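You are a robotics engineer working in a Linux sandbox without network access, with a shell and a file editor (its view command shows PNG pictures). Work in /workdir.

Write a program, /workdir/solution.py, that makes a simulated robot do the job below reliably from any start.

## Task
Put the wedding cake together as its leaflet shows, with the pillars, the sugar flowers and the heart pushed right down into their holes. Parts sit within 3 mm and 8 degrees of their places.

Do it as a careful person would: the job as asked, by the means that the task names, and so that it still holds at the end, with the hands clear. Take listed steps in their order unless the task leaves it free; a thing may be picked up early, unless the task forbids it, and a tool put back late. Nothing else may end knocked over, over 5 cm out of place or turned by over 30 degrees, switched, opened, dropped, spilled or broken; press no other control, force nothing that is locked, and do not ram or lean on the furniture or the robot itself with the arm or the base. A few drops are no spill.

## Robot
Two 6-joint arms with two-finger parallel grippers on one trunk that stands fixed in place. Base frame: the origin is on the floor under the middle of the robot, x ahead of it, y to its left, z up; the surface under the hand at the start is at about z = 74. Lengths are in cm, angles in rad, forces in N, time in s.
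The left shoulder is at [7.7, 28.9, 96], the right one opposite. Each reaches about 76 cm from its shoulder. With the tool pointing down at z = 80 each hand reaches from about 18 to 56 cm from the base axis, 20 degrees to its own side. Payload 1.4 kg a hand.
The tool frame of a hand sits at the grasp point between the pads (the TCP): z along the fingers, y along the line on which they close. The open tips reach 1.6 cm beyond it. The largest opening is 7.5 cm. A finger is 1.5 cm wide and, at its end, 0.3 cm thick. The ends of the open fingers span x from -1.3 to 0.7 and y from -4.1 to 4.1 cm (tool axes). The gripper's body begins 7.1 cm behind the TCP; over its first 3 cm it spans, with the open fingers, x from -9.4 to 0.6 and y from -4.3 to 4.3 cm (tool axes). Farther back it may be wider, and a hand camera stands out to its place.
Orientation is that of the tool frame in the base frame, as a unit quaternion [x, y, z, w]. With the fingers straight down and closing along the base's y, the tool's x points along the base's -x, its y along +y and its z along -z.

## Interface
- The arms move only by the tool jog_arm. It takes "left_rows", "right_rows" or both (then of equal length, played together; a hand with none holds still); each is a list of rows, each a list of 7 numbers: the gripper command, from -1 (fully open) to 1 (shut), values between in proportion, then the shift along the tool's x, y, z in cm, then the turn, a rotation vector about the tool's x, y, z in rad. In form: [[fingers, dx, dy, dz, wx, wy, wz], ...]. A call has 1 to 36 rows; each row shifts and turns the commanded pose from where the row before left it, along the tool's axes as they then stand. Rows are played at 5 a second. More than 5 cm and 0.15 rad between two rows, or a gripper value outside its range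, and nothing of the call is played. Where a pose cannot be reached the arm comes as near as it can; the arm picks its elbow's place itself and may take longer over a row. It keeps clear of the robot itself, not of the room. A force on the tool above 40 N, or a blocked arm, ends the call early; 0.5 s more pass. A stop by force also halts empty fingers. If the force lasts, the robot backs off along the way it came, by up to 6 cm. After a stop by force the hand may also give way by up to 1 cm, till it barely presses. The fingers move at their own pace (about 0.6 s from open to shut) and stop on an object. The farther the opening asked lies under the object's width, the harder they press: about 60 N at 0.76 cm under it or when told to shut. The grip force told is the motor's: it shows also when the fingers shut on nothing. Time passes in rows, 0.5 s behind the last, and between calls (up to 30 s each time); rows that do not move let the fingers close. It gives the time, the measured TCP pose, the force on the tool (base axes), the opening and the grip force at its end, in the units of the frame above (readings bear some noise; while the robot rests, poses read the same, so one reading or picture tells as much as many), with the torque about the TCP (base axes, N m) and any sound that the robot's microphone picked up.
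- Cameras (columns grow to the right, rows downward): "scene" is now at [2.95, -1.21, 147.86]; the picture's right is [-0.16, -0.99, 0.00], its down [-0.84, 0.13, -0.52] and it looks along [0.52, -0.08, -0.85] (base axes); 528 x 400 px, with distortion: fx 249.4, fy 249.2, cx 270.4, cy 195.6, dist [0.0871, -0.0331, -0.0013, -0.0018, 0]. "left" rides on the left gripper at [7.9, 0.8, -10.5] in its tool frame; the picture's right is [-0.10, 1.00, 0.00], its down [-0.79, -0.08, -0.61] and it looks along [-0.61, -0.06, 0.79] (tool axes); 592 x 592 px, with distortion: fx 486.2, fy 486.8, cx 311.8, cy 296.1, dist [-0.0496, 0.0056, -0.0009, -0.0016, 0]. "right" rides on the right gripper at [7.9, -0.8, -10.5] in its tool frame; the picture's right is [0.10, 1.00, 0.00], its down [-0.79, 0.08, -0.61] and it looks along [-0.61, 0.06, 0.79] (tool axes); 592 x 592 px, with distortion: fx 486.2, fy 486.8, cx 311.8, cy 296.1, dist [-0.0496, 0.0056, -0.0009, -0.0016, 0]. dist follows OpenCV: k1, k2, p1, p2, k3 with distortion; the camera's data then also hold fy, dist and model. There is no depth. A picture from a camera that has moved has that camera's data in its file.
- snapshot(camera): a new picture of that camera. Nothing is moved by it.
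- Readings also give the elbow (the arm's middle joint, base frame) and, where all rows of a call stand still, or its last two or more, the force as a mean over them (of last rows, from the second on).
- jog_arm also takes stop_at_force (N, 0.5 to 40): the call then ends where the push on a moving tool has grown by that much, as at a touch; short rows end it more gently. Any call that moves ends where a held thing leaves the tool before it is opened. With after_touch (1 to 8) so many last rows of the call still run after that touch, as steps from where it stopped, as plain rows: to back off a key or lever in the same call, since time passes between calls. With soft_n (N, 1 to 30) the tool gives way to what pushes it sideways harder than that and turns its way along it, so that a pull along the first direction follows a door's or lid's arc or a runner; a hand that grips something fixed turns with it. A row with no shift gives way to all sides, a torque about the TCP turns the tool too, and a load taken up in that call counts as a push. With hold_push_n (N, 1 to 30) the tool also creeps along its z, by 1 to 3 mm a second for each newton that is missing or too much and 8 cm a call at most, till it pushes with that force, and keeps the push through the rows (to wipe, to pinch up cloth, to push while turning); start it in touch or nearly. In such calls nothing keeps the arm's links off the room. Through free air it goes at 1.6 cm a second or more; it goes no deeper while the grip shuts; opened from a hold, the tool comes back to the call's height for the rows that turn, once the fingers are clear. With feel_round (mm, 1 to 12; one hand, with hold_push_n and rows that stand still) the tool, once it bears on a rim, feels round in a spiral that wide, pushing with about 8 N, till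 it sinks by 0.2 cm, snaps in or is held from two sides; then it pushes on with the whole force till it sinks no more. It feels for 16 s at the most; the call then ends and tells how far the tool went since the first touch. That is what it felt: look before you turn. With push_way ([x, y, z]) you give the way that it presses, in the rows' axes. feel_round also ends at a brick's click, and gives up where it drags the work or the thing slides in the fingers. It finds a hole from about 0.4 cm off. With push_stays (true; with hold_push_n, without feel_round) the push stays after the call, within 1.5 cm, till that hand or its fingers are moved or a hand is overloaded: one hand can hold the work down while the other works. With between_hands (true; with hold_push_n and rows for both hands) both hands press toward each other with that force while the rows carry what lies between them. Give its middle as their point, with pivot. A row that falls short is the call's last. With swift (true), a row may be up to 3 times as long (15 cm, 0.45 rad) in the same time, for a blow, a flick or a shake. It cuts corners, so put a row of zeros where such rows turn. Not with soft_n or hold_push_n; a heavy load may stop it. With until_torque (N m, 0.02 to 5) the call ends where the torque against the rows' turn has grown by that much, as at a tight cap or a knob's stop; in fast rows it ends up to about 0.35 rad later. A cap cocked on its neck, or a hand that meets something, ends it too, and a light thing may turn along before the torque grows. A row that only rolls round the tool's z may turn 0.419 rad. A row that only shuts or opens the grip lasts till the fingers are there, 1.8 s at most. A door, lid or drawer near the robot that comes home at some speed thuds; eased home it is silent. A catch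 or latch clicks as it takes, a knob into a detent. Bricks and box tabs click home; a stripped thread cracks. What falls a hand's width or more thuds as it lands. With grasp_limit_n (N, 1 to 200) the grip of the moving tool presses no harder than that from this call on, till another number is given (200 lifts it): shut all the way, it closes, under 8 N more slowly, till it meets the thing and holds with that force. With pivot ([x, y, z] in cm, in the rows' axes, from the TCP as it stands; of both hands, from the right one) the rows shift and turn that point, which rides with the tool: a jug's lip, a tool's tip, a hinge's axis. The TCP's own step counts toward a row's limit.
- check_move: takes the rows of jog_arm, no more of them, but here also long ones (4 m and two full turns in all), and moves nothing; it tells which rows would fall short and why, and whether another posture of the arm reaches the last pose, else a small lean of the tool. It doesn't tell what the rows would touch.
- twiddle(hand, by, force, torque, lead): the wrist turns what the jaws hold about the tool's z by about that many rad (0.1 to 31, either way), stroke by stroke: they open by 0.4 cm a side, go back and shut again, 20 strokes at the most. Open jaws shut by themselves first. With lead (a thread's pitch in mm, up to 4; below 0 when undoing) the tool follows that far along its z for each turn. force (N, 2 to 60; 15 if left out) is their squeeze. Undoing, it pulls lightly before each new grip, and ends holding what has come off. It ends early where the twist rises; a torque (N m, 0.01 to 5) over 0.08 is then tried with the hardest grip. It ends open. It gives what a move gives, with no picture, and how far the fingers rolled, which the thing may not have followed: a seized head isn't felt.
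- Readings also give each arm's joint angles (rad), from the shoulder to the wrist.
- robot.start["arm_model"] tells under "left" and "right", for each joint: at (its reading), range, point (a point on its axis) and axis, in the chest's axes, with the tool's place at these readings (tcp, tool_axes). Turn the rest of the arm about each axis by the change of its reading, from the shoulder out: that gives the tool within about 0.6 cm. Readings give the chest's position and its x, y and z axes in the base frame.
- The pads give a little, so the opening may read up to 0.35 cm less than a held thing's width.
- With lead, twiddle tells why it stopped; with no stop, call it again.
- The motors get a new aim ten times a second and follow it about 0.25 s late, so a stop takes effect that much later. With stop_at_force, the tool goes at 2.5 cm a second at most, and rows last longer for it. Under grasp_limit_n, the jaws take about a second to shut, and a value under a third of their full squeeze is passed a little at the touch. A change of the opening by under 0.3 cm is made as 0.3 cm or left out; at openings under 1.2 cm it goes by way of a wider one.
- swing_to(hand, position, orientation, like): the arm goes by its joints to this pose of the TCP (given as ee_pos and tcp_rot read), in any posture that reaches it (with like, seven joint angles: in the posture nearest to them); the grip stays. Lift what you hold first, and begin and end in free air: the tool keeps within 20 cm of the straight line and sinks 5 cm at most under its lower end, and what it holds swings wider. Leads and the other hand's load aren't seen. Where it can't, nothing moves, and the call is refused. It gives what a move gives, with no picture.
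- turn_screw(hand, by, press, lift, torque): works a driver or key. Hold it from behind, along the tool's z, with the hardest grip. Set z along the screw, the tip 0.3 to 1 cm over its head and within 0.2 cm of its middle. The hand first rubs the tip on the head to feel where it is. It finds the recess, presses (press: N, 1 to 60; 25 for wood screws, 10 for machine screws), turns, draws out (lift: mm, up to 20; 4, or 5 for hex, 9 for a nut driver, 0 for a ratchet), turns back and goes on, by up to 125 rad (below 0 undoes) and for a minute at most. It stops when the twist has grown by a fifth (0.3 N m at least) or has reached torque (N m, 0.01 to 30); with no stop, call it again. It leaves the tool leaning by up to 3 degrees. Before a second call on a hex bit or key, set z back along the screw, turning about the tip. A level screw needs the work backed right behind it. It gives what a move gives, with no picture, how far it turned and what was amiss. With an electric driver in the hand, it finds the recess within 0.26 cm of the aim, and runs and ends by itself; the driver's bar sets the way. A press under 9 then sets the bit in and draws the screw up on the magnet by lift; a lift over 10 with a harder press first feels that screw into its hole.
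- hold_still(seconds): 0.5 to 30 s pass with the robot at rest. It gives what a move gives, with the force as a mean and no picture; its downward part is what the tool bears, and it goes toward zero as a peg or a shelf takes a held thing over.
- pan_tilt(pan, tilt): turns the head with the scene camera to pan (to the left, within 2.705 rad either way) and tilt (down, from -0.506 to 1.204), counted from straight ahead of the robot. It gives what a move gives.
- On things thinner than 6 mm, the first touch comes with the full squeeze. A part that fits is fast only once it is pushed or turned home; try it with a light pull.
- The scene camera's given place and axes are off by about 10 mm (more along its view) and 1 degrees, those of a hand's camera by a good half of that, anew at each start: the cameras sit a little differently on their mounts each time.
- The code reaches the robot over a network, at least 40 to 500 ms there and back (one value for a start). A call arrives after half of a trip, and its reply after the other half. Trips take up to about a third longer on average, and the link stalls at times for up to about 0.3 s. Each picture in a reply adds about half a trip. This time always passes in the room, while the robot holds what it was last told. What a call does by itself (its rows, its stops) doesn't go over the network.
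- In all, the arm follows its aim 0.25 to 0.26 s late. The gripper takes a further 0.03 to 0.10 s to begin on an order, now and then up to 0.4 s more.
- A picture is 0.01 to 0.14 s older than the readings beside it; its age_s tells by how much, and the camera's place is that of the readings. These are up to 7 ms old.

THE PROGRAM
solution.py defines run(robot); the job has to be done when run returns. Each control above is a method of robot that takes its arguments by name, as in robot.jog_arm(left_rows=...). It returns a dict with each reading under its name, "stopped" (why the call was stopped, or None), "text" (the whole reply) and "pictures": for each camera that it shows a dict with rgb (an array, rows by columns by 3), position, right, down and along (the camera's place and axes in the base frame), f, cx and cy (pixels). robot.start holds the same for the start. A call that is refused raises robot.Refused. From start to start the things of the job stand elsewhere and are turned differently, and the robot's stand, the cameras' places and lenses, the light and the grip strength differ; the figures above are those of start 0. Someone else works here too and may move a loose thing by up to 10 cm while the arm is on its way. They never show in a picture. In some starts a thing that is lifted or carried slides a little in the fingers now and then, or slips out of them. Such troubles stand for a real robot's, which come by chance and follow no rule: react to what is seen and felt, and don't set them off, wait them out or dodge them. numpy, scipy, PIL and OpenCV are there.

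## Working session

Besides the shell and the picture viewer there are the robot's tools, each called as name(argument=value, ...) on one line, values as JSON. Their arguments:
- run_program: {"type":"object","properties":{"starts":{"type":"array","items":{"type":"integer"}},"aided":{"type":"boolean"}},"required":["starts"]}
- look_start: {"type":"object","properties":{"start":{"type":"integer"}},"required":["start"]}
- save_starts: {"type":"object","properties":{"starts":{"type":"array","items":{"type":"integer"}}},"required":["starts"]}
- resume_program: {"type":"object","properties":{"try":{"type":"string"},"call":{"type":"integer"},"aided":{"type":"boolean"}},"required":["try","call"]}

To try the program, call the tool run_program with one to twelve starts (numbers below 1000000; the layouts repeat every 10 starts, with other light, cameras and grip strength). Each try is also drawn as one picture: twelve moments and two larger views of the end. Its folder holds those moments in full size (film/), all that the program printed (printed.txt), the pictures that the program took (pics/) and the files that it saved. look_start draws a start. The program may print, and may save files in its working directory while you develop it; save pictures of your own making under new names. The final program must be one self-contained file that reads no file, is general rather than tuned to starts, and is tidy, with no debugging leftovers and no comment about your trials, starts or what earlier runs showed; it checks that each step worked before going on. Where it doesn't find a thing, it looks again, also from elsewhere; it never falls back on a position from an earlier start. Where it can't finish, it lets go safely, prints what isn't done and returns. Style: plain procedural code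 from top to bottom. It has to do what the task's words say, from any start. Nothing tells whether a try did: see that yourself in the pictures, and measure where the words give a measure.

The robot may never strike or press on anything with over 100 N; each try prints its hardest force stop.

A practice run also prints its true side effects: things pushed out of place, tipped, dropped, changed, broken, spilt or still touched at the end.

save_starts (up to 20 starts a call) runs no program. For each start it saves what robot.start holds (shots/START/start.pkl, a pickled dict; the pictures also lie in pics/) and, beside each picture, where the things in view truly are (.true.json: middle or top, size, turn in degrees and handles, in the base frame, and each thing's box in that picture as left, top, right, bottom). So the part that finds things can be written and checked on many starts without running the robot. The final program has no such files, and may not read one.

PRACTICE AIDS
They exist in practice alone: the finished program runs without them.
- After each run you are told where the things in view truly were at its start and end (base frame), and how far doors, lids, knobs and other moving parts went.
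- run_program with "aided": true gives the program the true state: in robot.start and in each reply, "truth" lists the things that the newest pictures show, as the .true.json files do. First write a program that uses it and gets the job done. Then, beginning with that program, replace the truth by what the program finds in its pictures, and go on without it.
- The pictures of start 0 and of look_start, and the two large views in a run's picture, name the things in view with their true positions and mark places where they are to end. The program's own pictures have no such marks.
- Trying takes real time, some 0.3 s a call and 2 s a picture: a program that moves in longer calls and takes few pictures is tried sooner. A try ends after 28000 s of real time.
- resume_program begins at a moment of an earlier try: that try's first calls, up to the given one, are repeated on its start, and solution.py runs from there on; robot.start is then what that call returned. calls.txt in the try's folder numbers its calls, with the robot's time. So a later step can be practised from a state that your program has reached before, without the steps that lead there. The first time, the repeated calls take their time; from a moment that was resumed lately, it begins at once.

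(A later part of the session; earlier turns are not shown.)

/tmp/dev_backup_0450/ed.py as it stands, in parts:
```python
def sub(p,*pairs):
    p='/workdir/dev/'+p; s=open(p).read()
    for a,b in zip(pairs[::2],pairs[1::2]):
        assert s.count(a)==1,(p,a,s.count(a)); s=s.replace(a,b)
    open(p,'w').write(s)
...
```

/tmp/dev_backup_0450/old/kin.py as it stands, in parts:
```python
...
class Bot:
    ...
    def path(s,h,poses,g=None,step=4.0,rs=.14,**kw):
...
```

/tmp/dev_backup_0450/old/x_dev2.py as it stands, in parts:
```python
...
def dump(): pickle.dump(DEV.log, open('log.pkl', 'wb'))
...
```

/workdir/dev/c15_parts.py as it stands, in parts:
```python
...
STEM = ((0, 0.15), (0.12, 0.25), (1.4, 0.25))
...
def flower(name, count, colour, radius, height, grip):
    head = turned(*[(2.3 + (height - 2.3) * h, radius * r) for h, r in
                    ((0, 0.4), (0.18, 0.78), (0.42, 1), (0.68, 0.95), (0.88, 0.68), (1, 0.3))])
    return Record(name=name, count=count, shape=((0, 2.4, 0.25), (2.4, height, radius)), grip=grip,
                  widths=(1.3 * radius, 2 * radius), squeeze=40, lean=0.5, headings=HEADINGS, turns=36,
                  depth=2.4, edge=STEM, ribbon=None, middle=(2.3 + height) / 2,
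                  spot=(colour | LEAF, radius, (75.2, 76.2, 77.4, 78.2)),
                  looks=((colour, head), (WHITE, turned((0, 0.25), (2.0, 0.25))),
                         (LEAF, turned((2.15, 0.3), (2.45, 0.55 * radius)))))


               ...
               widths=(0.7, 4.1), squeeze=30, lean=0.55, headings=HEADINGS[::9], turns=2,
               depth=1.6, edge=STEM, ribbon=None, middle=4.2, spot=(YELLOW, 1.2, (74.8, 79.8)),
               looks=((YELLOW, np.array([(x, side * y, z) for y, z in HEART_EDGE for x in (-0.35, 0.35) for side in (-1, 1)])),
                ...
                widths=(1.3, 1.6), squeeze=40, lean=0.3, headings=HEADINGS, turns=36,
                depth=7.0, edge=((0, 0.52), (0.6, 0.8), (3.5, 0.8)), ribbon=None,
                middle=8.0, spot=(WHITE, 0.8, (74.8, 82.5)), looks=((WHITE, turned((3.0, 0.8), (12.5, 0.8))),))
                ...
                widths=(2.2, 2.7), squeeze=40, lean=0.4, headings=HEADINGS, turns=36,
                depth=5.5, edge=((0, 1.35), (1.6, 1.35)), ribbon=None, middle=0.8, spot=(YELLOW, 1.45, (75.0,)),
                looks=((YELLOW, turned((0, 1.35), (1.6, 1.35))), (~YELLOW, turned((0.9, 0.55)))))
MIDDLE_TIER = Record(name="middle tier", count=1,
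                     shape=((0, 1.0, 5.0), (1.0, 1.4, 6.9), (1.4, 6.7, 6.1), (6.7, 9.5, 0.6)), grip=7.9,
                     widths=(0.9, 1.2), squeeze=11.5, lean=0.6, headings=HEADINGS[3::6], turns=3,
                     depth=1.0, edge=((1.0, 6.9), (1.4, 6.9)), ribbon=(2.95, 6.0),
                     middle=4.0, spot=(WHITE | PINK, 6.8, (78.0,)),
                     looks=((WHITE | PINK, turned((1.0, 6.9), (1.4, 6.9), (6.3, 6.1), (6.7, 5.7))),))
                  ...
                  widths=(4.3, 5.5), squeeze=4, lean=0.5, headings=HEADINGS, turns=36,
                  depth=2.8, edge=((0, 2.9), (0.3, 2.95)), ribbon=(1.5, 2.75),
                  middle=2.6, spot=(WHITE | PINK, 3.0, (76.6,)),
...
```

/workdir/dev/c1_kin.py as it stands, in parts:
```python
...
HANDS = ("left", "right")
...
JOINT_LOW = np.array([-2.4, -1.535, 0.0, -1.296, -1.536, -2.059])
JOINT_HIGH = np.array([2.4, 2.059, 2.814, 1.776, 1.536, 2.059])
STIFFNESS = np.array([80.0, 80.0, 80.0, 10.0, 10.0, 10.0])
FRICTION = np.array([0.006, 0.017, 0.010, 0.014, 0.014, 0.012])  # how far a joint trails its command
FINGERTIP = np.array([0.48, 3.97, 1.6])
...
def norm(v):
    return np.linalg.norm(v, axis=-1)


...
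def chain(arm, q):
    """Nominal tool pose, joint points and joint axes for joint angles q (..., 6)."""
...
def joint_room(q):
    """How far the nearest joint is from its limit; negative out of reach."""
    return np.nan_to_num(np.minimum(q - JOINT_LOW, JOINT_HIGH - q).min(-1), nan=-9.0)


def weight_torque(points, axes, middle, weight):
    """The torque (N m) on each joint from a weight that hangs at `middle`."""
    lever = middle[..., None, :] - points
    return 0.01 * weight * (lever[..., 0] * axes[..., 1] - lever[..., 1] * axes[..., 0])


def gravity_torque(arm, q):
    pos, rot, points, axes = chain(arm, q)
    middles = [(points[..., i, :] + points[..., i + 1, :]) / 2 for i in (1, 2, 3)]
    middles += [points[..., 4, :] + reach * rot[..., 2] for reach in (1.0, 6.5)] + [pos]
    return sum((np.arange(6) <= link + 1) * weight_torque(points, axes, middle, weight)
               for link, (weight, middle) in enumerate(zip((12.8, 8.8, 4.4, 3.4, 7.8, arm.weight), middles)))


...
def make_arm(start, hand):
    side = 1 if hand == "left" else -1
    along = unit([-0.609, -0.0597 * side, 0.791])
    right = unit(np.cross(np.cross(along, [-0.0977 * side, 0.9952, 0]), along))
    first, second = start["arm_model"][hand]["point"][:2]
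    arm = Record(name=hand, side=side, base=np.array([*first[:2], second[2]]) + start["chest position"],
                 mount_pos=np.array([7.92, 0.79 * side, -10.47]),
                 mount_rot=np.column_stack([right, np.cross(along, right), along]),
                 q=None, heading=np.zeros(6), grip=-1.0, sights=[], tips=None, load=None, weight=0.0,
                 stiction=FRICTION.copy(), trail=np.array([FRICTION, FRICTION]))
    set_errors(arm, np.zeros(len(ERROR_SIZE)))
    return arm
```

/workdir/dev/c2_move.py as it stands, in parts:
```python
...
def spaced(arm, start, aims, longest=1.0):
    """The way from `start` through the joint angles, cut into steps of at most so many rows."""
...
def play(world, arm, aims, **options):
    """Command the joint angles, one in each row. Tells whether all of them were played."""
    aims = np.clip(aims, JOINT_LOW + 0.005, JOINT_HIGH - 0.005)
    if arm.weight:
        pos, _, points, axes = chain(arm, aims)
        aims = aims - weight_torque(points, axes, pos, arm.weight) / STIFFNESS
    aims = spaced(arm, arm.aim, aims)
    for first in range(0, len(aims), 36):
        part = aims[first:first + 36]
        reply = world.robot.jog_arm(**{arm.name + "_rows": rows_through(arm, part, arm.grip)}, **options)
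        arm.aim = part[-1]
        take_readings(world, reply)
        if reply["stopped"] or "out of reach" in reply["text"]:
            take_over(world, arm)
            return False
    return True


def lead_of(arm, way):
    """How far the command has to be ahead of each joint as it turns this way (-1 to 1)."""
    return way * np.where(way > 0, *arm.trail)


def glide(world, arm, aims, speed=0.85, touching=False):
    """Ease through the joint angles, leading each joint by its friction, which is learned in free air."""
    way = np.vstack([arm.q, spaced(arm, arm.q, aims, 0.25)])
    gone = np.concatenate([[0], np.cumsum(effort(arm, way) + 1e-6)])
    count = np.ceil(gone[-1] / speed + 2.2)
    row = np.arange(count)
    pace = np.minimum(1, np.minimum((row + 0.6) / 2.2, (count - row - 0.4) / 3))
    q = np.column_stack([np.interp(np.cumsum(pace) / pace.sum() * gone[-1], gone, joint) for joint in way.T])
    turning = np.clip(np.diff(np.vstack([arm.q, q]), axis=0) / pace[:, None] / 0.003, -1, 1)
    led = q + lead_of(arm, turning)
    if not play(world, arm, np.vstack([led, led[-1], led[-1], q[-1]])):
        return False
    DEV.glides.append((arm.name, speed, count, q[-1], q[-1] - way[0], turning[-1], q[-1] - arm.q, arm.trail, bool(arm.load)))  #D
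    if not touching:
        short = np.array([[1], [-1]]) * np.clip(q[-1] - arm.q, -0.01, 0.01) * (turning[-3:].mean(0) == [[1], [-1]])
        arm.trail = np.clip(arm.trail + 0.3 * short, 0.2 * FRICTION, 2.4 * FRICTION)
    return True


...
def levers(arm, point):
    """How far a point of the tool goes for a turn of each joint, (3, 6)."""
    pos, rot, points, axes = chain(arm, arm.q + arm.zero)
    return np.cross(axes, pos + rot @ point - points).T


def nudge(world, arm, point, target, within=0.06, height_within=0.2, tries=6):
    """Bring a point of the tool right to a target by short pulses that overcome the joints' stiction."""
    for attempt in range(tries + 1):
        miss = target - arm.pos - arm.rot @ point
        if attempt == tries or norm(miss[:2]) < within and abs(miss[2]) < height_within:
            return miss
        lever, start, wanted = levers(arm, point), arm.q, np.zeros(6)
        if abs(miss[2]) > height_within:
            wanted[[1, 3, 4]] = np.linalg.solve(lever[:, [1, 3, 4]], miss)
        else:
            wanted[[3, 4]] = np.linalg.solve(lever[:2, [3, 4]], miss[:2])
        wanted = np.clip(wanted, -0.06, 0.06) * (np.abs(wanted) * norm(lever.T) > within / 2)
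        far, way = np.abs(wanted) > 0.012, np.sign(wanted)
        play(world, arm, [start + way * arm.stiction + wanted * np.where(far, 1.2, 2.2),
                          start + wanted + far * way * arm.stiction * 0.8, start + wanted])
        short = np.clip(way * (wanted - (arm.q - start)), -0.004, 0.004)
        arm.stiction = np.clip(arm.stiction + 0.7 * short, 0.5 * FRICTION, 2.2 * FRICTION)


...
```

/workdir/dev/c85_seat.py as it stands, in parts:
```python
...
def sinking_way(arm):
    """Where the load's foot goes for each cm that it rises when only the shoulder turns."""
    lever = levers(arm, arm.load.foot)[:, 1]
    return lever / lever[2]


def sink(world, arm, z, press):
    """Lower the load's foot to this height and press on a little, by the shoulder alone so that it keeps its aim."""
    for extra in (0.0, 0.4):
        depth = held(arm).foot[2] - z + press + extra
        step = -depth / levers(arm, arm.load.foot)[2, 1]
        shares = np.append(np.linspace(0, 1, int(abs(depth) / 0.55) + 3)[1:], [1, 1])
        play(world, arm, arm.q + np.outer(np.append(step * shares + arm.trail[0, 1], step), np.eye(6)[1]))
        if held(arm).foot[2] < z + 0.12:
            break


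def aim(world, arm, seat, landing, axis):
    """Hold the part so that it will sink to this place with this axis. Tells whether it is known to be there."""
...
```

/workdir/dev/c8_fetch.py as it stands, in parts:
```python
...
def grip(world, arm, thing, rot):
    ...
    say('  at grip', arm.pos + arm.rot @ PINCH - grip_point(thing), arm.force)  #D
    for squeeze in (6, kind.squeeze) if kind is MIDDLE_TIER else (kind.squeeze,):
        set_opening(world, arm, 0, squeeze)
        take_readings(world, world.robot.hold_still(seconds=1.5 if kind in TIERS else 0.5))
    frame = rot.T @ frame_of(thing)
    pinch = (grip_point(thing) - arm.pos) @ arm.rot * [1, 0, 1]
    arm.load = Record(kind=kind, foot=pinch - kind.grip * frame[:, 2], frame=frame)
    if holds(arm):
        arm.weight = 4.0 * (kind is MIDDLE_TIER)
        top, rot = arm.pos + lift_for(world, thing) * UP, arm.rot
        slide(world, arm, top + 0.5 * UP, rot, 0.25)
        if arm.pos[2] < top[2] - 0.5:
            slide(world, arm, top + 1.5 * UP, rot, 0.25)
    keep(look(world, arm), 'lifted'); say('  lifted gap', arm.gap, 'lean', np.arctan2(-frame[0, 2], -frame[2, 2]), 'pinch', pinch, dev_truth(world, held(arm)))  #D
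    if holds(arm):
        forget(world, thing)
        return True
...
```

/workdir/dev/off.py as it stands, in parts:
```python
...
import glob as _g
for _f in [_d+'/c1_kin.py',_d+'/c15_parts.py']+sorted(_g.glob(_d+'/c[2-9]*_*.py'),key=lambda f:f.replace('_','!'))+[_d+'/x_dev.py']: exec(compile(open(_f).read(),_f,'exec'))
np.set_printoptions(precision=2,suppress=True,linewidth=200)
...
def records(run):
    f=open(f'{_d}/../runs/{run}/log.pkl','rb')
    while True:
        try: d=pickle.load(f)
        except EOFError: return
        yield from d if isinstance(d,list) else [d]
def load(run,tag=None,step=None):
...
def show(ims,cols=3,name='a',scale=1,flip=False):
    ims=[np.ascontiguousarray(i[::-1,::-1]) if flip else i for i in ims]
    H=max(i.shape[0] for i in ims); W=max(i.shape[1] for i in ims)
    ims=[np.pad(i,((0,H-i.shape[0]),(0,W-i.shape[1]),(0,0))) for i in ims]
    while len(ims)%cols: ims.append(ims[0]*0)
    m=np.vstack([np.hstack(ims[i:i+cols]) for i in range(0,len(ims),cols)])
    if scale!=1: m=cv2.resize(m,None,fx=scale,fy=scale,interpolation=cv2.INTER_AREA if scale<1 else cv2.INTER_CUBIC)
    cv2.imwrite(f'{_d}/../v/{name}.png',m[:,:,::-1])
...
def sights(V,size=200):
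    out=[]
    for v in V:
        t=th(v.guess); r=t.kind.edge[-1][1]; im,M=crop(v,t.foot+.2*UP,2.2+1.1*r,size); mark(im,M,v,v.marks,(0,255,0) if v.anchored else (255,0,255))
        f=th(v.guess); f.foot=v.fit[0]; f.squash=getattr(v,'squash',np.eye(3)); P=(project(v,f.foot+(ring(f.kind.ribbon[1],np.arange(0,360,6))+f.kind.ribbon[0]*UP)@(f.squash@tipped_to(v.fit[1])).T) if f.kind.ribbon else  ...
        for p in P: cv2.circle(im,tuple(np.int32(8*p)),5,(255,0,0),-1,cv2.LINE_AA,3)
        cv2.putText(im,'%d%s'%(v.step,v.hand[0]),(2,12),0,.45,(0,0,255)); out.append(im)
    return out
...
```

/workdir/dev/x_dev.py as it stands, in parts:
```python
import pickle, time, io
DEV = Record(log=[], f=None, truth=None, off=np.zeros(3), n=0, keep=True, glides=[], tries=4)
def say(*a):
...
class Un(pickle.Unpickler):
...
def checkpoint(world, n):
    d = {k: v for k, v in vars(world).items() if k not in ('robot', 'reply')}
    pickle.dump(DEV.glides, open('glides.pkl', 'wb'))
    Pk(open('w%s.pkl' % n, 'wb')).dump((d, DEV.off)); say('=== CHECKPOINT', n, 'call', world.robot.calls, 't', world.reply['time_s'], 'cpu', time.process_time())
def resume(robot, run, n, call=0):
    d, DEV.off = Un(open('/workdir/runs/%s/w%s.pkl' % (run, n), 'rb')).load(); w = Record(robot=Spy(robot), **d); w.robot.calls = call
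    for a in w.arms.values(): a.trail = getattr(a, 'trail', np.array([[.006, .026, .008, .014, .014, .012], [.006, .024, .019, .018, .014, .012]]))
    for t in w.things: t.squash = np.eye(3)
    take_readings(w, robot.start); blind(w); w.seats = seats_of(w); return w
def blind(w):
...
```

```bash
cd /workdir && W=190 dev/lg 043
```

```text
=== CHECKPOINT 13 call 623 t 1134.70 cpu 0.35
FETCH middle tier [44.79 -4.82 87.70] left:[-9.30 -9.20 2.10 2.10 2.00 1.80 1.70 1.50] right:[-9.30 2.00 2.10 2.10 2.00 1.80 1.70 1.60]
  inspect left (middle tier [53.57 17.85 73.96] [.00 .00 1.00] 0.00 0.87) was [53.51 17.74 77.97] (T [.02 -.16 -.01] tilt 0 yaw -75.00)
  yaw 14.69
  plan 3.98 True left t 1154.90
  last look [.06 .04 .05] 0.88 0.65
  last look [.09 -.09 .15] 0.86 0.66
  at grip [.01 .01 .00] [2.00 -.90 .10]
  lifted gap 0.96 lean 0.52 pinch [-.17 -.00 1.02] (T [-.11 -.30 -.17] tilt 1 yaw -76.00)
  over (2.18 -29.67) t 1183.90
    turn -2.61 yaw -2.28 (T [-.25 .01 -.17] tilt 9 yaw -92.00)
  watch ([.46 .86 -.22] 25.77 2.61) t 1192.50
    sight r [-.08 .01 -.16] 0.41 moved [-.24 .12 -.10] tip [-.22 .73 1.15] axis [.09 .12 .99]
  watch ([.89 -.30 -.33] 25.11 2.16) t 1199.50
    sight r [-.00 .22 -.20] 0.42 moved [-.06 -.15 -.09] tip [-.30 .61 1.12] axis [.10 .12 .99]
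   aim 0 miss [-.63 .25 .00] twist [-.02 -.01 .05] doubt 0.04 (T [.13 .12 -.02] tilt 9 yaw -92.00)
    turn -0.20 yaw -0.16 (T [.11 .18 .01] tilt 9 yaw -90.00)
    sight r [-.00 .22 -.20] 0.40 moved [.01 .08 -.09] tip [.08 .56 .65] axis [.09 .13 .99]
  watch ([.29 .93 -.20] 26.49 2.50) t 1213.30
    sight r [.20 -.05 .04] 0.40 moved [.00 .00 .06] tip [.03 .60 .62] axis [.09 .13 .99]
   aim 1 miss [-.30 .25 -.49] twist [-.01 -.01 .01] doubt 0.04 (T [.14 .07 .09] tilt 9 yaw -90.00)
    turn 0.10 yaw -0.07 (T [.23 .17 .10] tilt 9 yaw -90.00)
    sight r [.20 -.05 .04] 0.41 moved [.07 -.02 .01] tip [.40 .36 1.11] axis [.07 .14 .99]
   aim 2 miss [.07 .00 .00] twist [-.00 .02 .01] doubt 0.05 (T [.18 .15 .10] tilt 9 yaw -90.00)
   sunk [.17 .05 -.25] [1.40 -.80 -.40] 0.96 (T [1.00 1.20 1.15] tilt 8 yaw -90.00)
  TRY 0 [.41 .47 .06] out 0.96 t 1223.20
    turn -1.04 yaw -0.76 (T [.18 .05 .02] tilt 9 yaw -90.00)
    sight r [.20 -.05 .04] 0.41 moved [.10 -.03 .04] tip [.39 .28 1.61] axis [.08 .14 .99]
  watch ([.93 -.15 -.34] 25.06 2.25) t 1235.20
    sight r [-.10 .18 -.33] 0.41 moved [-.00 -.01 -.00] tip [.37 .30 1.59] axis [.08 .14 .99]
   aim 0 miss [.01 -.03 .00] twist [-.01 .01 .02] doubt 0.04 (T [.16 .05 .02] tilt 9 yaw -90.00)
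   sunk [-.28 .13 -.81] [-.30 .10 -4.10] 0.96 (T [.80 1.10 .45] tilt 9 yaw -90.00)
   preload [-.13 .41 -.86] [3.80 -4.80 2.40] 0.96 (T [.80 1.20 .45] tilt 9 yaw -91.00)
   caged [-.17 -.02 -.79] [4.50 -4.20 1.70] 1.45 (T [.50 .80 .45] tilt 9 yaw -90.00)
   level [-.97 -.93 -.98] [3.10 -1.50 -.10] 1.45 (T [.20 .30 .15] tilt 1 yaw -90.00)
  TRY 1 [-.73 -.51 -.67] IN 1.45 t 1245.90
  axis [.01 -.01 1.00] 0.01
  SITS None (T [.00 .00 .05] tilt 0 yaw -90.00)
RESULT 13 middle tier True
=== CHECKPOINT 14 call 679 t 1250.20 cpu 9.16
FETCH top tier [44.79 -4.82 96.20] left:[-9.30 -9.10 2.00 2.00 1.90 1.80 1.60 1.50] right:[-9.30 2.00 2.20 2.00 1.90 1.80 1.60 1.50]
  inspect left (top tier [37.99 44.93 74.15] [.00 .00 1.00] 0.00 0.82) was [38.67 44.97 76.56] (T [.30 -.35 -.15] tilt 0 yaw -39.00)
  plan 4.23 True left t 1268.90
  last look [.21 .01 .41] 0.78 1.00
  last look [-.06 .13 .01] 0.83 1.00
  at grip [-.02 .05 -.14] [3.00 .00 -.80]
  lifted gap 4.81 lean 0.70 pinch [-.27 -.00 .89] (T [.21 -.33 -.57] tilt 0 yaw -39.00)
  over (2.20 -39.67) t 1292.70
    sight l [-.06 -.16 .01] -0.12 moved [-.05 -.11 .08] tip [-.22 .16 1.40] axis [.01 -.01 1.00]
  watch ([.44 .84 -.33] 24.71 2.15) t 1301.30
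    sight r [-.09 .15 .13] 0.23 moved [-.02 .05 .13] tip [-.25 .22 1.54] axis [-.00 .01 1.00]
  watch ([.96 -.03 -.27] 26.08 1.62) t 1309.70
    sight r [.01 .15 -.00] 0.42 moved [-.01 -.19 -.00] tip [-.33 .03 1.59] axis [.01 .00 1.00]
   aim 0 miss [-.29 -.01 .19] twist [.00 -.01 -.00] doubt 0.04 (T [.02 -.04 -.19] tilt 1 yaw -108.00)
    sight l [-.12 -.16 -.00] -0.18 moved [-.01 .08 -.14] tip [-.28 .30 .50] axis [.02 -.02 1.00]
    sight r [.01 .15 -.00] 0.41 moved [-.04 -.04 -.18] tip [-.29 .27 .43] axis [.03 -.02 1.00]
   aim 1 miss [-.28 .25 -.37] twist [-.02 -.03 -.00] doubt 0.05 (T [-.08 -.01 -.23] tilt 1 yaw -108.00)
    sight l [-.05 -.12 -.00] -0.14 moved [.07 .10 -.04] tip [-.15 .02 .98] axis [.01 -.00 1.00]
    sight r [.01 .15 -.00] 0.41 moved [.01 .10 .04] tip [-.14 .10 .99] axis [.00 -.01 1.00]
   aim 2 miss [-.12 .07 .00] twist [-.01 -.00 .00] doubt 0.07 (T [.04 .02 -.19] tilt 1 yaw -108.00)
    sight l [-.07 -.17 .01] -0.13 moved [.06 .05 .02] tip [-.17 .11 .81] axis [-.00 -.00 1.00]
    sight r [.01 .15 -.00] 0.42 moved [.01 .00 .06] tip [-.17 .11 .83] axis [-.01 -.00 1.00]
   aim 3 miss [-.15 .10 .00] twist [-.00 .01 -.00] doubt 0.08 (T [-.02 -.00 -.13] tilt 1 yaw -108.00)
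    sight l [.00 -.03 .01] -0.17 moved [.11 .14 -.02] tip [-.30 .19 .60] axis [-.01 -.01 1.00]
    sight r [.01 .15 -.00] 0.41 moved [-.00 .06 -.01] tip [-.30 .23 .60] axis [-.00 -.00 1.00]
   aim 4 miss [-.29 .22 -.20] twist [-.00 .00 .00] doubt 0.09 (T [.01 -.02 -.20] tilt 1 yaw -108.00)
    sight l [-.03 -.09 .02] -0.11 moved [.08 .05 .06] tip [-.15 .16 .67] axis [-.01 .00 1.00]
    sight r [.01 .15 -.00] 0.41 moved [.00 -.03 .02] tip [-.15 .14 .67] axis [-.01 .01 1.00]
   aim 5 miss [-.13 .13 -.13] twist [.01 .01 .00] doubt 0.10 (T [.08 -.06 -.17] tilt 2 yaw -108.00)
    sight l [-.02 -.09 .02] -0.20 moved [.06 .06 .01] tip [-.09 .09 .97] axis [-.02 .01 1.00]
    sight r [.01 .15 -.00] 0.41 moved [-.00 -.00 -.00] tip [-.09 .09 .97] axis [-.02 .01 1.00]
   aim 6 miss [-.07 .07 .00] twist [.01 .02 -.00] doubt 0.10 (T [.04 -.03 -.17] tilt 3 yaw -108.00)
  sunk [-.19 .14 .05] [2.50 -1.40 1.30] (T [-.10 .10 -.10] tilt 3 yaw -107.00)
  TRY 0 [-.19 .14 .05] IN 4.78 t 1342.90
  axis [.02 -.01 1.00] 0.23
  SITS [.02 -.05 .06] (T [.10 -.10 -.10] tilt 0 yaw -112.00)
RESULT 14 top tier True
=== CHECKPOINT 15 call 737 t 1347.20 cpu 13.48
FETCH rosebud [47.02 -.91 93.40] left:[-9.30 -9.10 -9.00 1.20 1.00 .90 .80 .70] right:[-9.30 -9.10 -9.00 -9.20 -9.30 -9.40 -9.60 -9.70]
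  inspect left (rosebud [26.26 -30.30 74.06] [.00 .00 1.00] 0.00 0.66) was [26.46 -30.08 77.22] (T [.13 .28 -.11] tilt 0 yaw -90.00)
  plan 3.31 True left t 1372.90
  last look [.15 -.01 .14] 0.72 1.00
  last look [.12 .03 .03] 0.76 1.00
  at grip [-.16 .30 -.77] [1.00 -1.60 -.60]
  lifted gap 2.26 lean 0.70 pinch [-1.07 .00 .57] (T [-.23 .24 -.21] tilt 2 yaw -90.00)
  over False t 1391.40
RESULT 15 rosebud False
```

```bash
cd /workdir && dev/o <<'E'
np.set_printoptions(precision=3)
for n in (13,14,15):
    d,off=Un(open('runs/043_start32/w%d.pkl'%n,'rb')).load()
    for a in d['arms'].values(): print(n,a.name,a.stiction,a.trail.ravel())
for v in load('043_start32','last lifted',15): print(v.tag,v.q,joint_room(v.q))
for v in load('043_start32','sight',14):
    if v.hand=='left': print(v.q,joint_room(v.q).round(2))
S=load('043_start32','sits'); show([v.rgb for v in S]+sights(load('043_start32','sight',14)[:4],296)[:0]+[np.vstack([np.hstack(sights(load('043_start32','sight',14)[i:i+2],296)) for i in (0,2)])],3,scale=.7)
E
sed -n '/jog_arm/p' runs/043_start32/calls.txt | tail -14 | cut -c1-100
```

```text
13 left [0.006 0.037 0.01  0.013 0.017 0.012] [0.007 0.033 0.01  0.012 0.017 0.013 0.005 0.026 0.024 0.016 0.013 0.009]
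13 right [0.006 0.036 0.01  0.022 0.018 0.012] [0.006 0.031 0.002 0.022 0.011 0.011 0.005 0.02  0.024 0.016 0.014 0.015]
14 left [0.006 0.037 0.01  0.016 0.018 0.012] [0.008 0.032 0.002 0.008 0.018 0.013 0.006 0.029 0.022 0.009 0.012 0.012]
14 right [0.006 0.036 0.01  0.022 0.018 0.012] [0.006 0.022 0.004 0.019 0.009 0.01  0.006 0.014 0.024 0.02  0.016 0.015]
15 left [0.006 0.035 0.01  0.031 0.018 0.012] [0.007 0.028 0.002 0.008 0.018 0.013 0.005 0.026 0.024 0.019 0.012 0.012]
15 right [0.006 0.036 0.01  0.022 0.018 0.012] [0.005 0.019 0.009 0.019 0.009 0.01  0.005 0.012 0.024 0.023 0.014 0.013]
last [-1.243  0.962  0.894  0.529  0.03   0.029] 0.8938316334105852
last [-1.241  1.073  0.755  0.562  0.031  0.028] 0.7554452527436835
lifted [-1.239  1.142  0.659  0.609  0.03   0.029] 0.65906739755449
[-0.726  0.484  0.908  1.022  0.025  0.013] 0.75
[-0.725  0.502  0.915  1.023  0.019  0.013] 0.75
[-0.727  0.485  0.927  1.002  0.017  0.013] 0.77
[-0.726  0.473  0.955  0.978  0.016  0.013] 0.8
[-0.728  0.468  0.974  0.966  0.014  0.013] 0.81
[-0.728  0.46   0.987  0.949  0.013  0.013] 0.83
[-0.728  0.447  1.002  0.931  0.012  0.012] 0.85
735 1344.9 s jog_arm
736 1347.2 s jog_arm
738 1352.8 s jog_arm
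739 1357.4 s jog_arm
741 1365.2 s jog_arm
743 1372.9 s jog_arm
745 1376.4 s jog_arm
747 1379.2 s jog_arm
749 1382.0 s jog_arm
750 1383.4 s jog_arm
751 1384.8 s jog_arm
752 1386.3 s jog_arm
753 1387.8 s jog_arm
755 1391.4 s jog_arm
```

View /workdir/v/a.png

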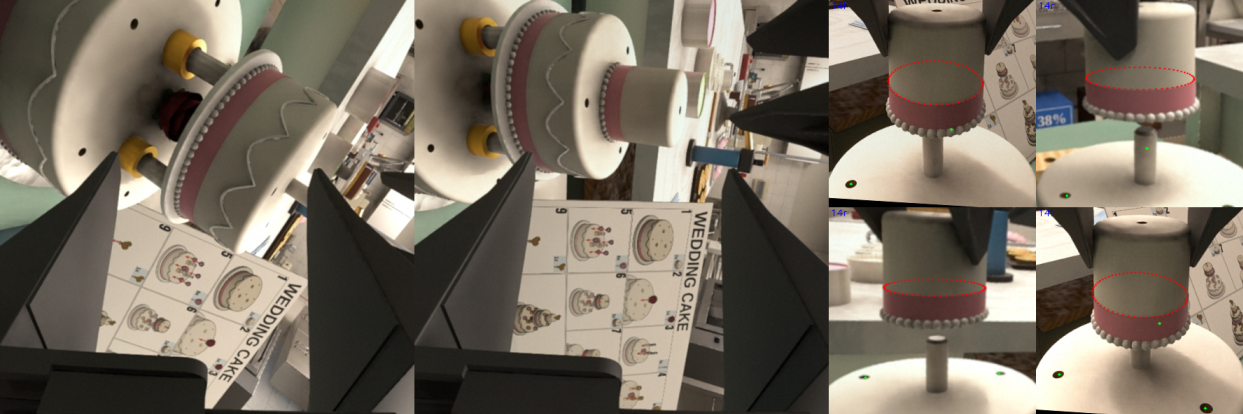

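```bash
cd /workdir && ls runs/*/glides.pkl; dev/o <<'E'
np.set_printoptions(precision=4)
G=[]
for r in ('038_start32','043_start32','037_start32','036_start32'):
    try: G+=pickle.load(open('runs/%s/glides.pkl'%r,'rb'))
    except Exception as e: print(r,e)
G=[g for g in G if len(g)==9]; print(len(G))
for h in HANDS:
    arm=make_arm(_st,h); L=[g for g in G if g[0]==h]
    q=np.array([g[3] for g in L]); way=np.array([g[5] for g in L]); res=np.array([g[6] for g in L]); tr=np.array([g[7] for g in L]); sp=np.array([g[1] for g in L]); ld=np.array([g[8] for g in L]); tau=gravity_torque(arm,q)
    need=way*np.where(way>0,tr[:,0],tr[:,1])+res
    for j in range(6):
        s=''
        for d in (1,-1):
            m=(way[:,j]==d)&(sp>.2)
            if m.sum()>5:
                A=np.column_stack([np.ones(m.sum()),tau[m,j]-tau[:,j].mean()]); x=np.linalg.lstsq(A,need[m,j],rcond=None)[0]
                s+=' | %+d n=%3d mean %.4f slope %.4f sd %.4f->%.4f'%(d,m.sum(),x[0],x[1],need[m,j].std(),(need[m,j]-A@x).std())
        print(h,j,'tau %.1f±%.1f'%(tau[:,j].mean(),tau[:,j].std()),s)
E
```

```text
runs/036_start32/glides.pkl
runs/037_start32/glides.pkl
runs/038_start32/glides.pkl
runs/039_start32/glides.pkl
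runs/043_start32/glides.pkl
133Traceback (most recent call last):
  File "<string>", line 1, in <module>
    exec(open('/workdir/dev/off.py').read().replace('os.path.dirname(os.path.abspath(__file__))','"/workdir/dev"'));import sys;exec(sys.stdin.read())
                                                                                                                               ~~~~^^^^^^^^^^^^^^^^^^
  File "<string>", line 9, in <module>
ValueError: setting an array element with a sequence. The requested array has an inhomogeneous shape after 1 dimensions. The detected shape was (83,) + inhomogeneous part.
```

```bash
cd /workdir && dev/o <<'E'
np.set_printoptions(precision=4)
G=[]
for r in ('038_start32','043_start32','037_start32','036_start32','039_start32'): G+=pickle.load(open('runs/%s/glides.pkl'%r,'rb'))
G=[g for g in G if len(g)==9]; print(len(G))
for h in HANDS:
    arm=make_arm(_st,h); L=[g for g in G if g[0]==h]
    q=np.array([g[3] for g in L]); way=np.array([g[5] for g in L]); res=np.array([g[6] for g in L]); tr=np.array([g[7]*np.ones((2,6)) for g in L]); sp=np.array([g[1] for g in L]); ld=np.array([g[8] for g in L]); tau=gravity_torque(arm,q)
    need=way*np.where(way>0,tr[:,0],tr[:,1])+res
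    for j in range(6):
        s=''
        for d in (1,-1):
            m=(way[:,j]==d)&(sp>.2)
            if m.sum()>5:
                A=np.column_stack([np.ones(m.sum()),tau[m,j]-tau[:,j].mean()]); x=np.linalg.lstsq(A,need[m,j],rcond=None)[0]
                s+=' | %+d n=%3d mean %.4f slope %.4f sd %.4f->%.4f'%(d,m.sum(),x[0],x[1],need[m,j].std(),(need[m,j]-A@x).std())
        print(h,j,'tau %.1f±%.1f'%(tau[:,j].mean(),tau[:,j].std()),s)
E
```

```text
133
left 0 tau 0.0±0.0  | +1 n= 26 mean 0.0074 slope 0.0000 sd 0.0025->0.0025 | -1 n= 13 mean -0.0061 slope 0.0000 sd 0.0029->0.0029
left 1 tau 10.0±2.1  | +1 n= 43 mean 0.0338 slope 0.0011 sd 0.0082->0.0077 | -1 n= 21 mean -0.0293 slope -0.0016 sd 0.0077->0.0071
left 2 tau 5.3±0.7  | +1 n= 16 mean 0.0061 slope -0.0058 sd 0.0094->0.0088 | -1 n= 44 mean -0.0213 slope -0.0028 sd 0.0078->0.0076
left 3 tau 0.7±0.3  | +1 n= 28 mean 0.0120 slope -0.0019 sd 0.0074->0.0074 | -1 n= 31 mean -0.0176 slope -0.0001 sd 0.0081->0.0081
left 4 tau -0.1±0.1  | +1 n= 27 mean 0.0170 slope -0.0163 sd 0.0044->0.0040 | -1 n= 14 mean -0.0122 slope -0.0328 sd 0.0046->0.0038
left 5 tau 0.0±0.0  | +1 n= 22 mean 0.0129 slope -0.0000 sd 0.0042->0.0042 | -1 n= 21 mean -0.0116 slope 0.0000 sd 0.0034->0.0034
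right 0 tau 0.0±0.0  | +1 n= 15 mean 0.0043 slope 0.0000 sd 0.0052->0.0052 | -1 n= 17 mean -0.0069 slope 0.0000 sd 0.0048->0.0048
right 1 tau 7.7±3.1  | +1 n= 29 mean 0.0267 slope 0.0021 sd 0.0076->0.0041 | -1 n= 14 mean -0.0209 slope -0.0031 sd 0.0104->0.0049
right 2 tau 5.0±0.8  | +1 n= 17 mean 0.0043 slope 0.0036 sd 0.0048->0.0038 | -1 n= 26 mean -0.0255 slope -0.0024 sd 0.0066->0.0063
right 3 tau 0.6±0.4  | +1 n= 19 mean 0.0228 slope 0.0054 sd 0.0054->0.0051 | -1 n= 25 mean -0.0172 slope -0.0071 sd 0.0068->0.0062
right 4 tau 0.0±0.1  | +1 n= 13 mean 0.0080 slope -0.0080 sd 0.0054->0.0053 | -1 n= 18 mean -0.0122 slope -0.0124 sd 0.0047->0.0043
right 5 tau 0.0±0.0  | +1 n= 12 mean 0.0100 slope -0.0000 sd 0.0038->0.0038 | -1 n= 21 mean -0.0125 slope 0.0000 sd 0.0047->0.0047
```

```bash
cd /workdir && dev/o <<'E'
import os
for run in sorted(os.listdir('runs')):
    if not os.path.exists('runs/%s/log.pkl'%run) or run<'021' or run>'035': continue
    try: R=list(records(run))
    except Exception as e: print(run,e); continue
    first={}; out=[]
    for i,d in enumerate(R):
        for t in (d.get('truth') or []) if isinstance(d,dict) else []:
            L=first.setdefault(t['name'],[]); c=np.array(t['centre'])
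            if not any(norm(c-x[0])<.6 for x in L): L.append((c,i,t['yaw']))
    N={'cake pillar':3,'pillar collar':3,'sugar rose':6,'sugar rosebud':3}
    print(run,len(R),[(k,[(x[0].round(0).tolist(),x[1],x[2]) for x in L][-(2 if k not in N else 1):]) for k,L in first.items() if len(L)>N.get(k,1)])
E
```

```text
021_start3 3 []
022_start3 20 []
023_start3 25 []
024_start3 30 []
025_start3 19 []
026_start3 184 []
027_start3 10 []
028_start3 20 []
029_start3 0 []
030_start10 1 []
030_start11 1 []
030_start12 1 []
030_start13 1 []
030_start14 1 []
030_start15 1 []
030_start16 1 []
030_start17 1 []
030_start18 1 []
030_start19 1 []
031_start15 13 []
032_start20 17 []
032_start21 17 []
032_start22 17 []
032_start23 17 []
032_start24 17 []
032_start26 17 []
032_start27 17 []
032_start28 17 []
032_start29 17 []
034_start32 117 [('cake pillar', [([50.0, -5.0, 82.0], 97, -132.0)])]
```

```bash
cd /workdir && python3 - <<'E'
exec(open('/workdir/dev/ed.py').read())
sub('c1_kin.py', "FRICTION = np.array([0.006, 0.017, 0.010, 0.014, 0.014, 0.012])  # how far a joint trails its command",
"FRICTION = np.array([0.006, 0.021, 0.012, 0.014, 0.013, 0.012])  # how far a joint trails its command\nDROOP = np.array([0, 0, 0.005, 0, 0, 0])  # and how far it hangs below it",
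"stiction=FRICTION.copy(), trail=np.array([FRICTION, FRICTION]))", "stiction=FRICTION, trail=FRICTION, droop=DROOP)")
sub('c2_move.py', """    aims = np.clip(aims, JOINT_LOW + 0.005, JOINT_HIGH - 0.005)
    if arm.weight:
        pos, _, points, axes = chain(arm, aims)
        aims = aims - weight_torque(points, axes, pos, arm.weight) / STIFFNESS
    aims = spaced(arm, arm.aim, aims)
""", """    pos, _, points, axes = chain(arm, np.array(aims))
    aims = aims - arm.droop - weight_torque(points, axes, pos, arm.weight) / STIFFNESS
    aims = spaced(arm, arm.aim, np.clip(aims, JOINT_LOW + 0.005, JOINT_HIGH - 0.005))
""", '''def lead_of(arm, way):
    """How far the command has to be ahead of each joint as it turns this way (-1 to 1)."""
    return way * np.where(way > 0, *arm.trail)
''', '''def strain(arm, q):
    """Each joint's friction at joint angles q, as a share of its usual one: the shoulder's grows with its load."""
    return np.where(np.arange(6) == 1, (np.abs(gravity_torque(arm, q)) + 2) / 10, 1)
''', "led = q + lead_of(arm, turning)", "led = q + turning * arm.trail * strain(arm, q)",
"""        short = np.array([[1], [-1]]) * np.clip(q[-1] - arm.q, -0.01, 0.01) * (turning[-3:].mean(0) == [[1], [-1]])
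        arm.trail = np.clip(arm.trail + 0.3 * short, 0.2 * FRICTION, 2.4 * FRICTION)
""", """        last_way = np.trunc(turning[-3:].mean(0))
        short = np.clip(q[-1] - arm.q, -0.01, 0.01) * last_way
        arm.trail = np.clip(arm.trail + 0.12 * short, 0.3 * FRICTION, 2.2 * FRICTION)
        arm.droop = np.clip(arm.droop - 0.1 * short * last_way, -1.2 * FRICTION, 1.2 * FRICTION)
""", "q[-1] - arm.q, arm.trail, bool(arm.load)))", "q[-1] - arm.q, arm.trail, bool(arm.load), arm.droop))",
"""        play(world, arm, [start + way * arm.stiction + wanted * np.where(far, 1.2, 2.2),
                          start + wanted + far * way * arm.stiction * 0.8, start + wanted])
""", """        lead = way * arm.stiction * strain(arm, start)
        play(world, arm, [start + lead + wanted * np.where(far, 1.2, 2.2), start + wanted + 0.8 * far * lead, start + wanted])
        DEV.nudges.append((arm.name, start, wanted, arm.q - start, arm.stiction, arm.trail, arm.droop, arm.weight, DEV.n))  #D
""")
sub('c85_seat.py', "np.append(step * shares + arm.trail[0, 1], step)", "np.append(step * shares + lead, step)",
'''so that it keeps its aim."""
''', '''so that it keeps its aim."""
    lead = (arm.trail * strain(arm, arm.q))[1]
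''', """    lever = levers(arm, arm.load.foot)
    swing, drop = -arm.side * (0.9 / norm(lever[:, 0]) + arm.trail[:, 0].max()), -0.6 / lever[2, 1] + arm.trail[0, 1]
""", """    lever, lead = levers(arm, arm.load.foot), arm.trail * strain(arm, arm.q)
    swing, drop = -arm.side * (0.9 / norm(lever[:, 0]) + lead[0]), -0.6 / lever[2, 1] + lead[1]
""")
sub('x_dev.py', "glides=[],", "glides=[], nudges=[],", "pickle.dump(DEV.glides, open('glides.pkl', 'wb'))", "pickle.dump((DEV.glides, DEV.nudges), open('glides.pkl', 'wb'))",
"""    for a in w.arms.values(): a.trail = getattr(a, 'trail', np.array([[.006, .026, .008, .014, .014, .012], [.006, .024, .019, .018, .014, .012]]))
""", """    for a in w.arms.values():
        if a.trail.ndim == 2: a.trail, a.droop = a.trail.mean(0), (a.trail[1] - a.trail[0]) / 2; a.stiction = a.trail * 1.1
""")
# weights
sub('c15_parts.py', "turns=36,\n                  depth=2.4,", "turns=36,\n                  weight=0, depth=2.4,", "               depth=1.6, edge=STEM", "               weight=0, depth=1.6, edge=STEM",
"depth=7.0,", "weight=0, depth=7.0,", "depth=5.5,", "weight=0, depth=5.5,", "depth=1.0,", "weight=4.0, depth=1.0,", "depth=2.8,", "weight=0.75, depth=2.8,")
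sub('c8_fetch.py', "arm.weight = 4.0 * (kind is MIDDLE_TIER)", "arm.weight = kind.weight")
E
cat dev/mock.py
```

```text
# kinematic stand-in for the robot: no pictures, perfect parts
class Mock:
    class Refused(Exception): pass
    calls=0
    def hold_still(s,seconds): return None
def mock(w):
    g=globals(); w.robot=Mock(); w.reply={'time_s':0.}; w.table=cv2.convexHull(np.float32([[w.cake[0]+a,w.cake[1]+b] for a in (-22,25) for b in (-60,60)]))
    for a in w.arms.values(): a.aim=a.q; a.force=np.zeros(3)
    def play(world,arm,aims,**k):
        assert np.isfinite(aims).all(), 'nan aim'
        world.reply['time_s']+=.2*len(aims)+.8; arm.q=arm.aim=np.clip(aims[-1],JOINT_LOW,JOINT_HIGH); arm.pos,arm.rot=true_pose(arm,arm.q)
        arm.gap=(1-arm.grip)*3.75 if arm.grip<1 else world.width; return True
    def look(world,arm):
        world.reply['time_s']+=.5; v=Record(arm=arm,q=arm.q,heading=0.,gap=arm.gap,rgb=np.zeros((592,592,3),np.uint8),colours=None,dist=np.zeros(5),matrix=np.array([[486,0,311.],[0,486,296],[0,0,1]])); place_view(v); return v
    def fit_thing(world,t,views,reach): t.quality=.8; world.width=t.kind.widths[1]; return t
    def trace(view,foot,axis,*a): return 0*foot,axis,.2
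    def find_again(*a): raise Exception('find_again')
    g.update(play=play,look=look,fit_thing=fit_thing,match=lambda *a:(np.zeros(3),.8,1.),hole_shift=lambda *a:np.zeros(3),tier_turn=lambda t,v:0.,trace=trace,keep=lambda v,*a,**k:v,find_again=find_again,take_readings=lambda *a:None)
    return w
```

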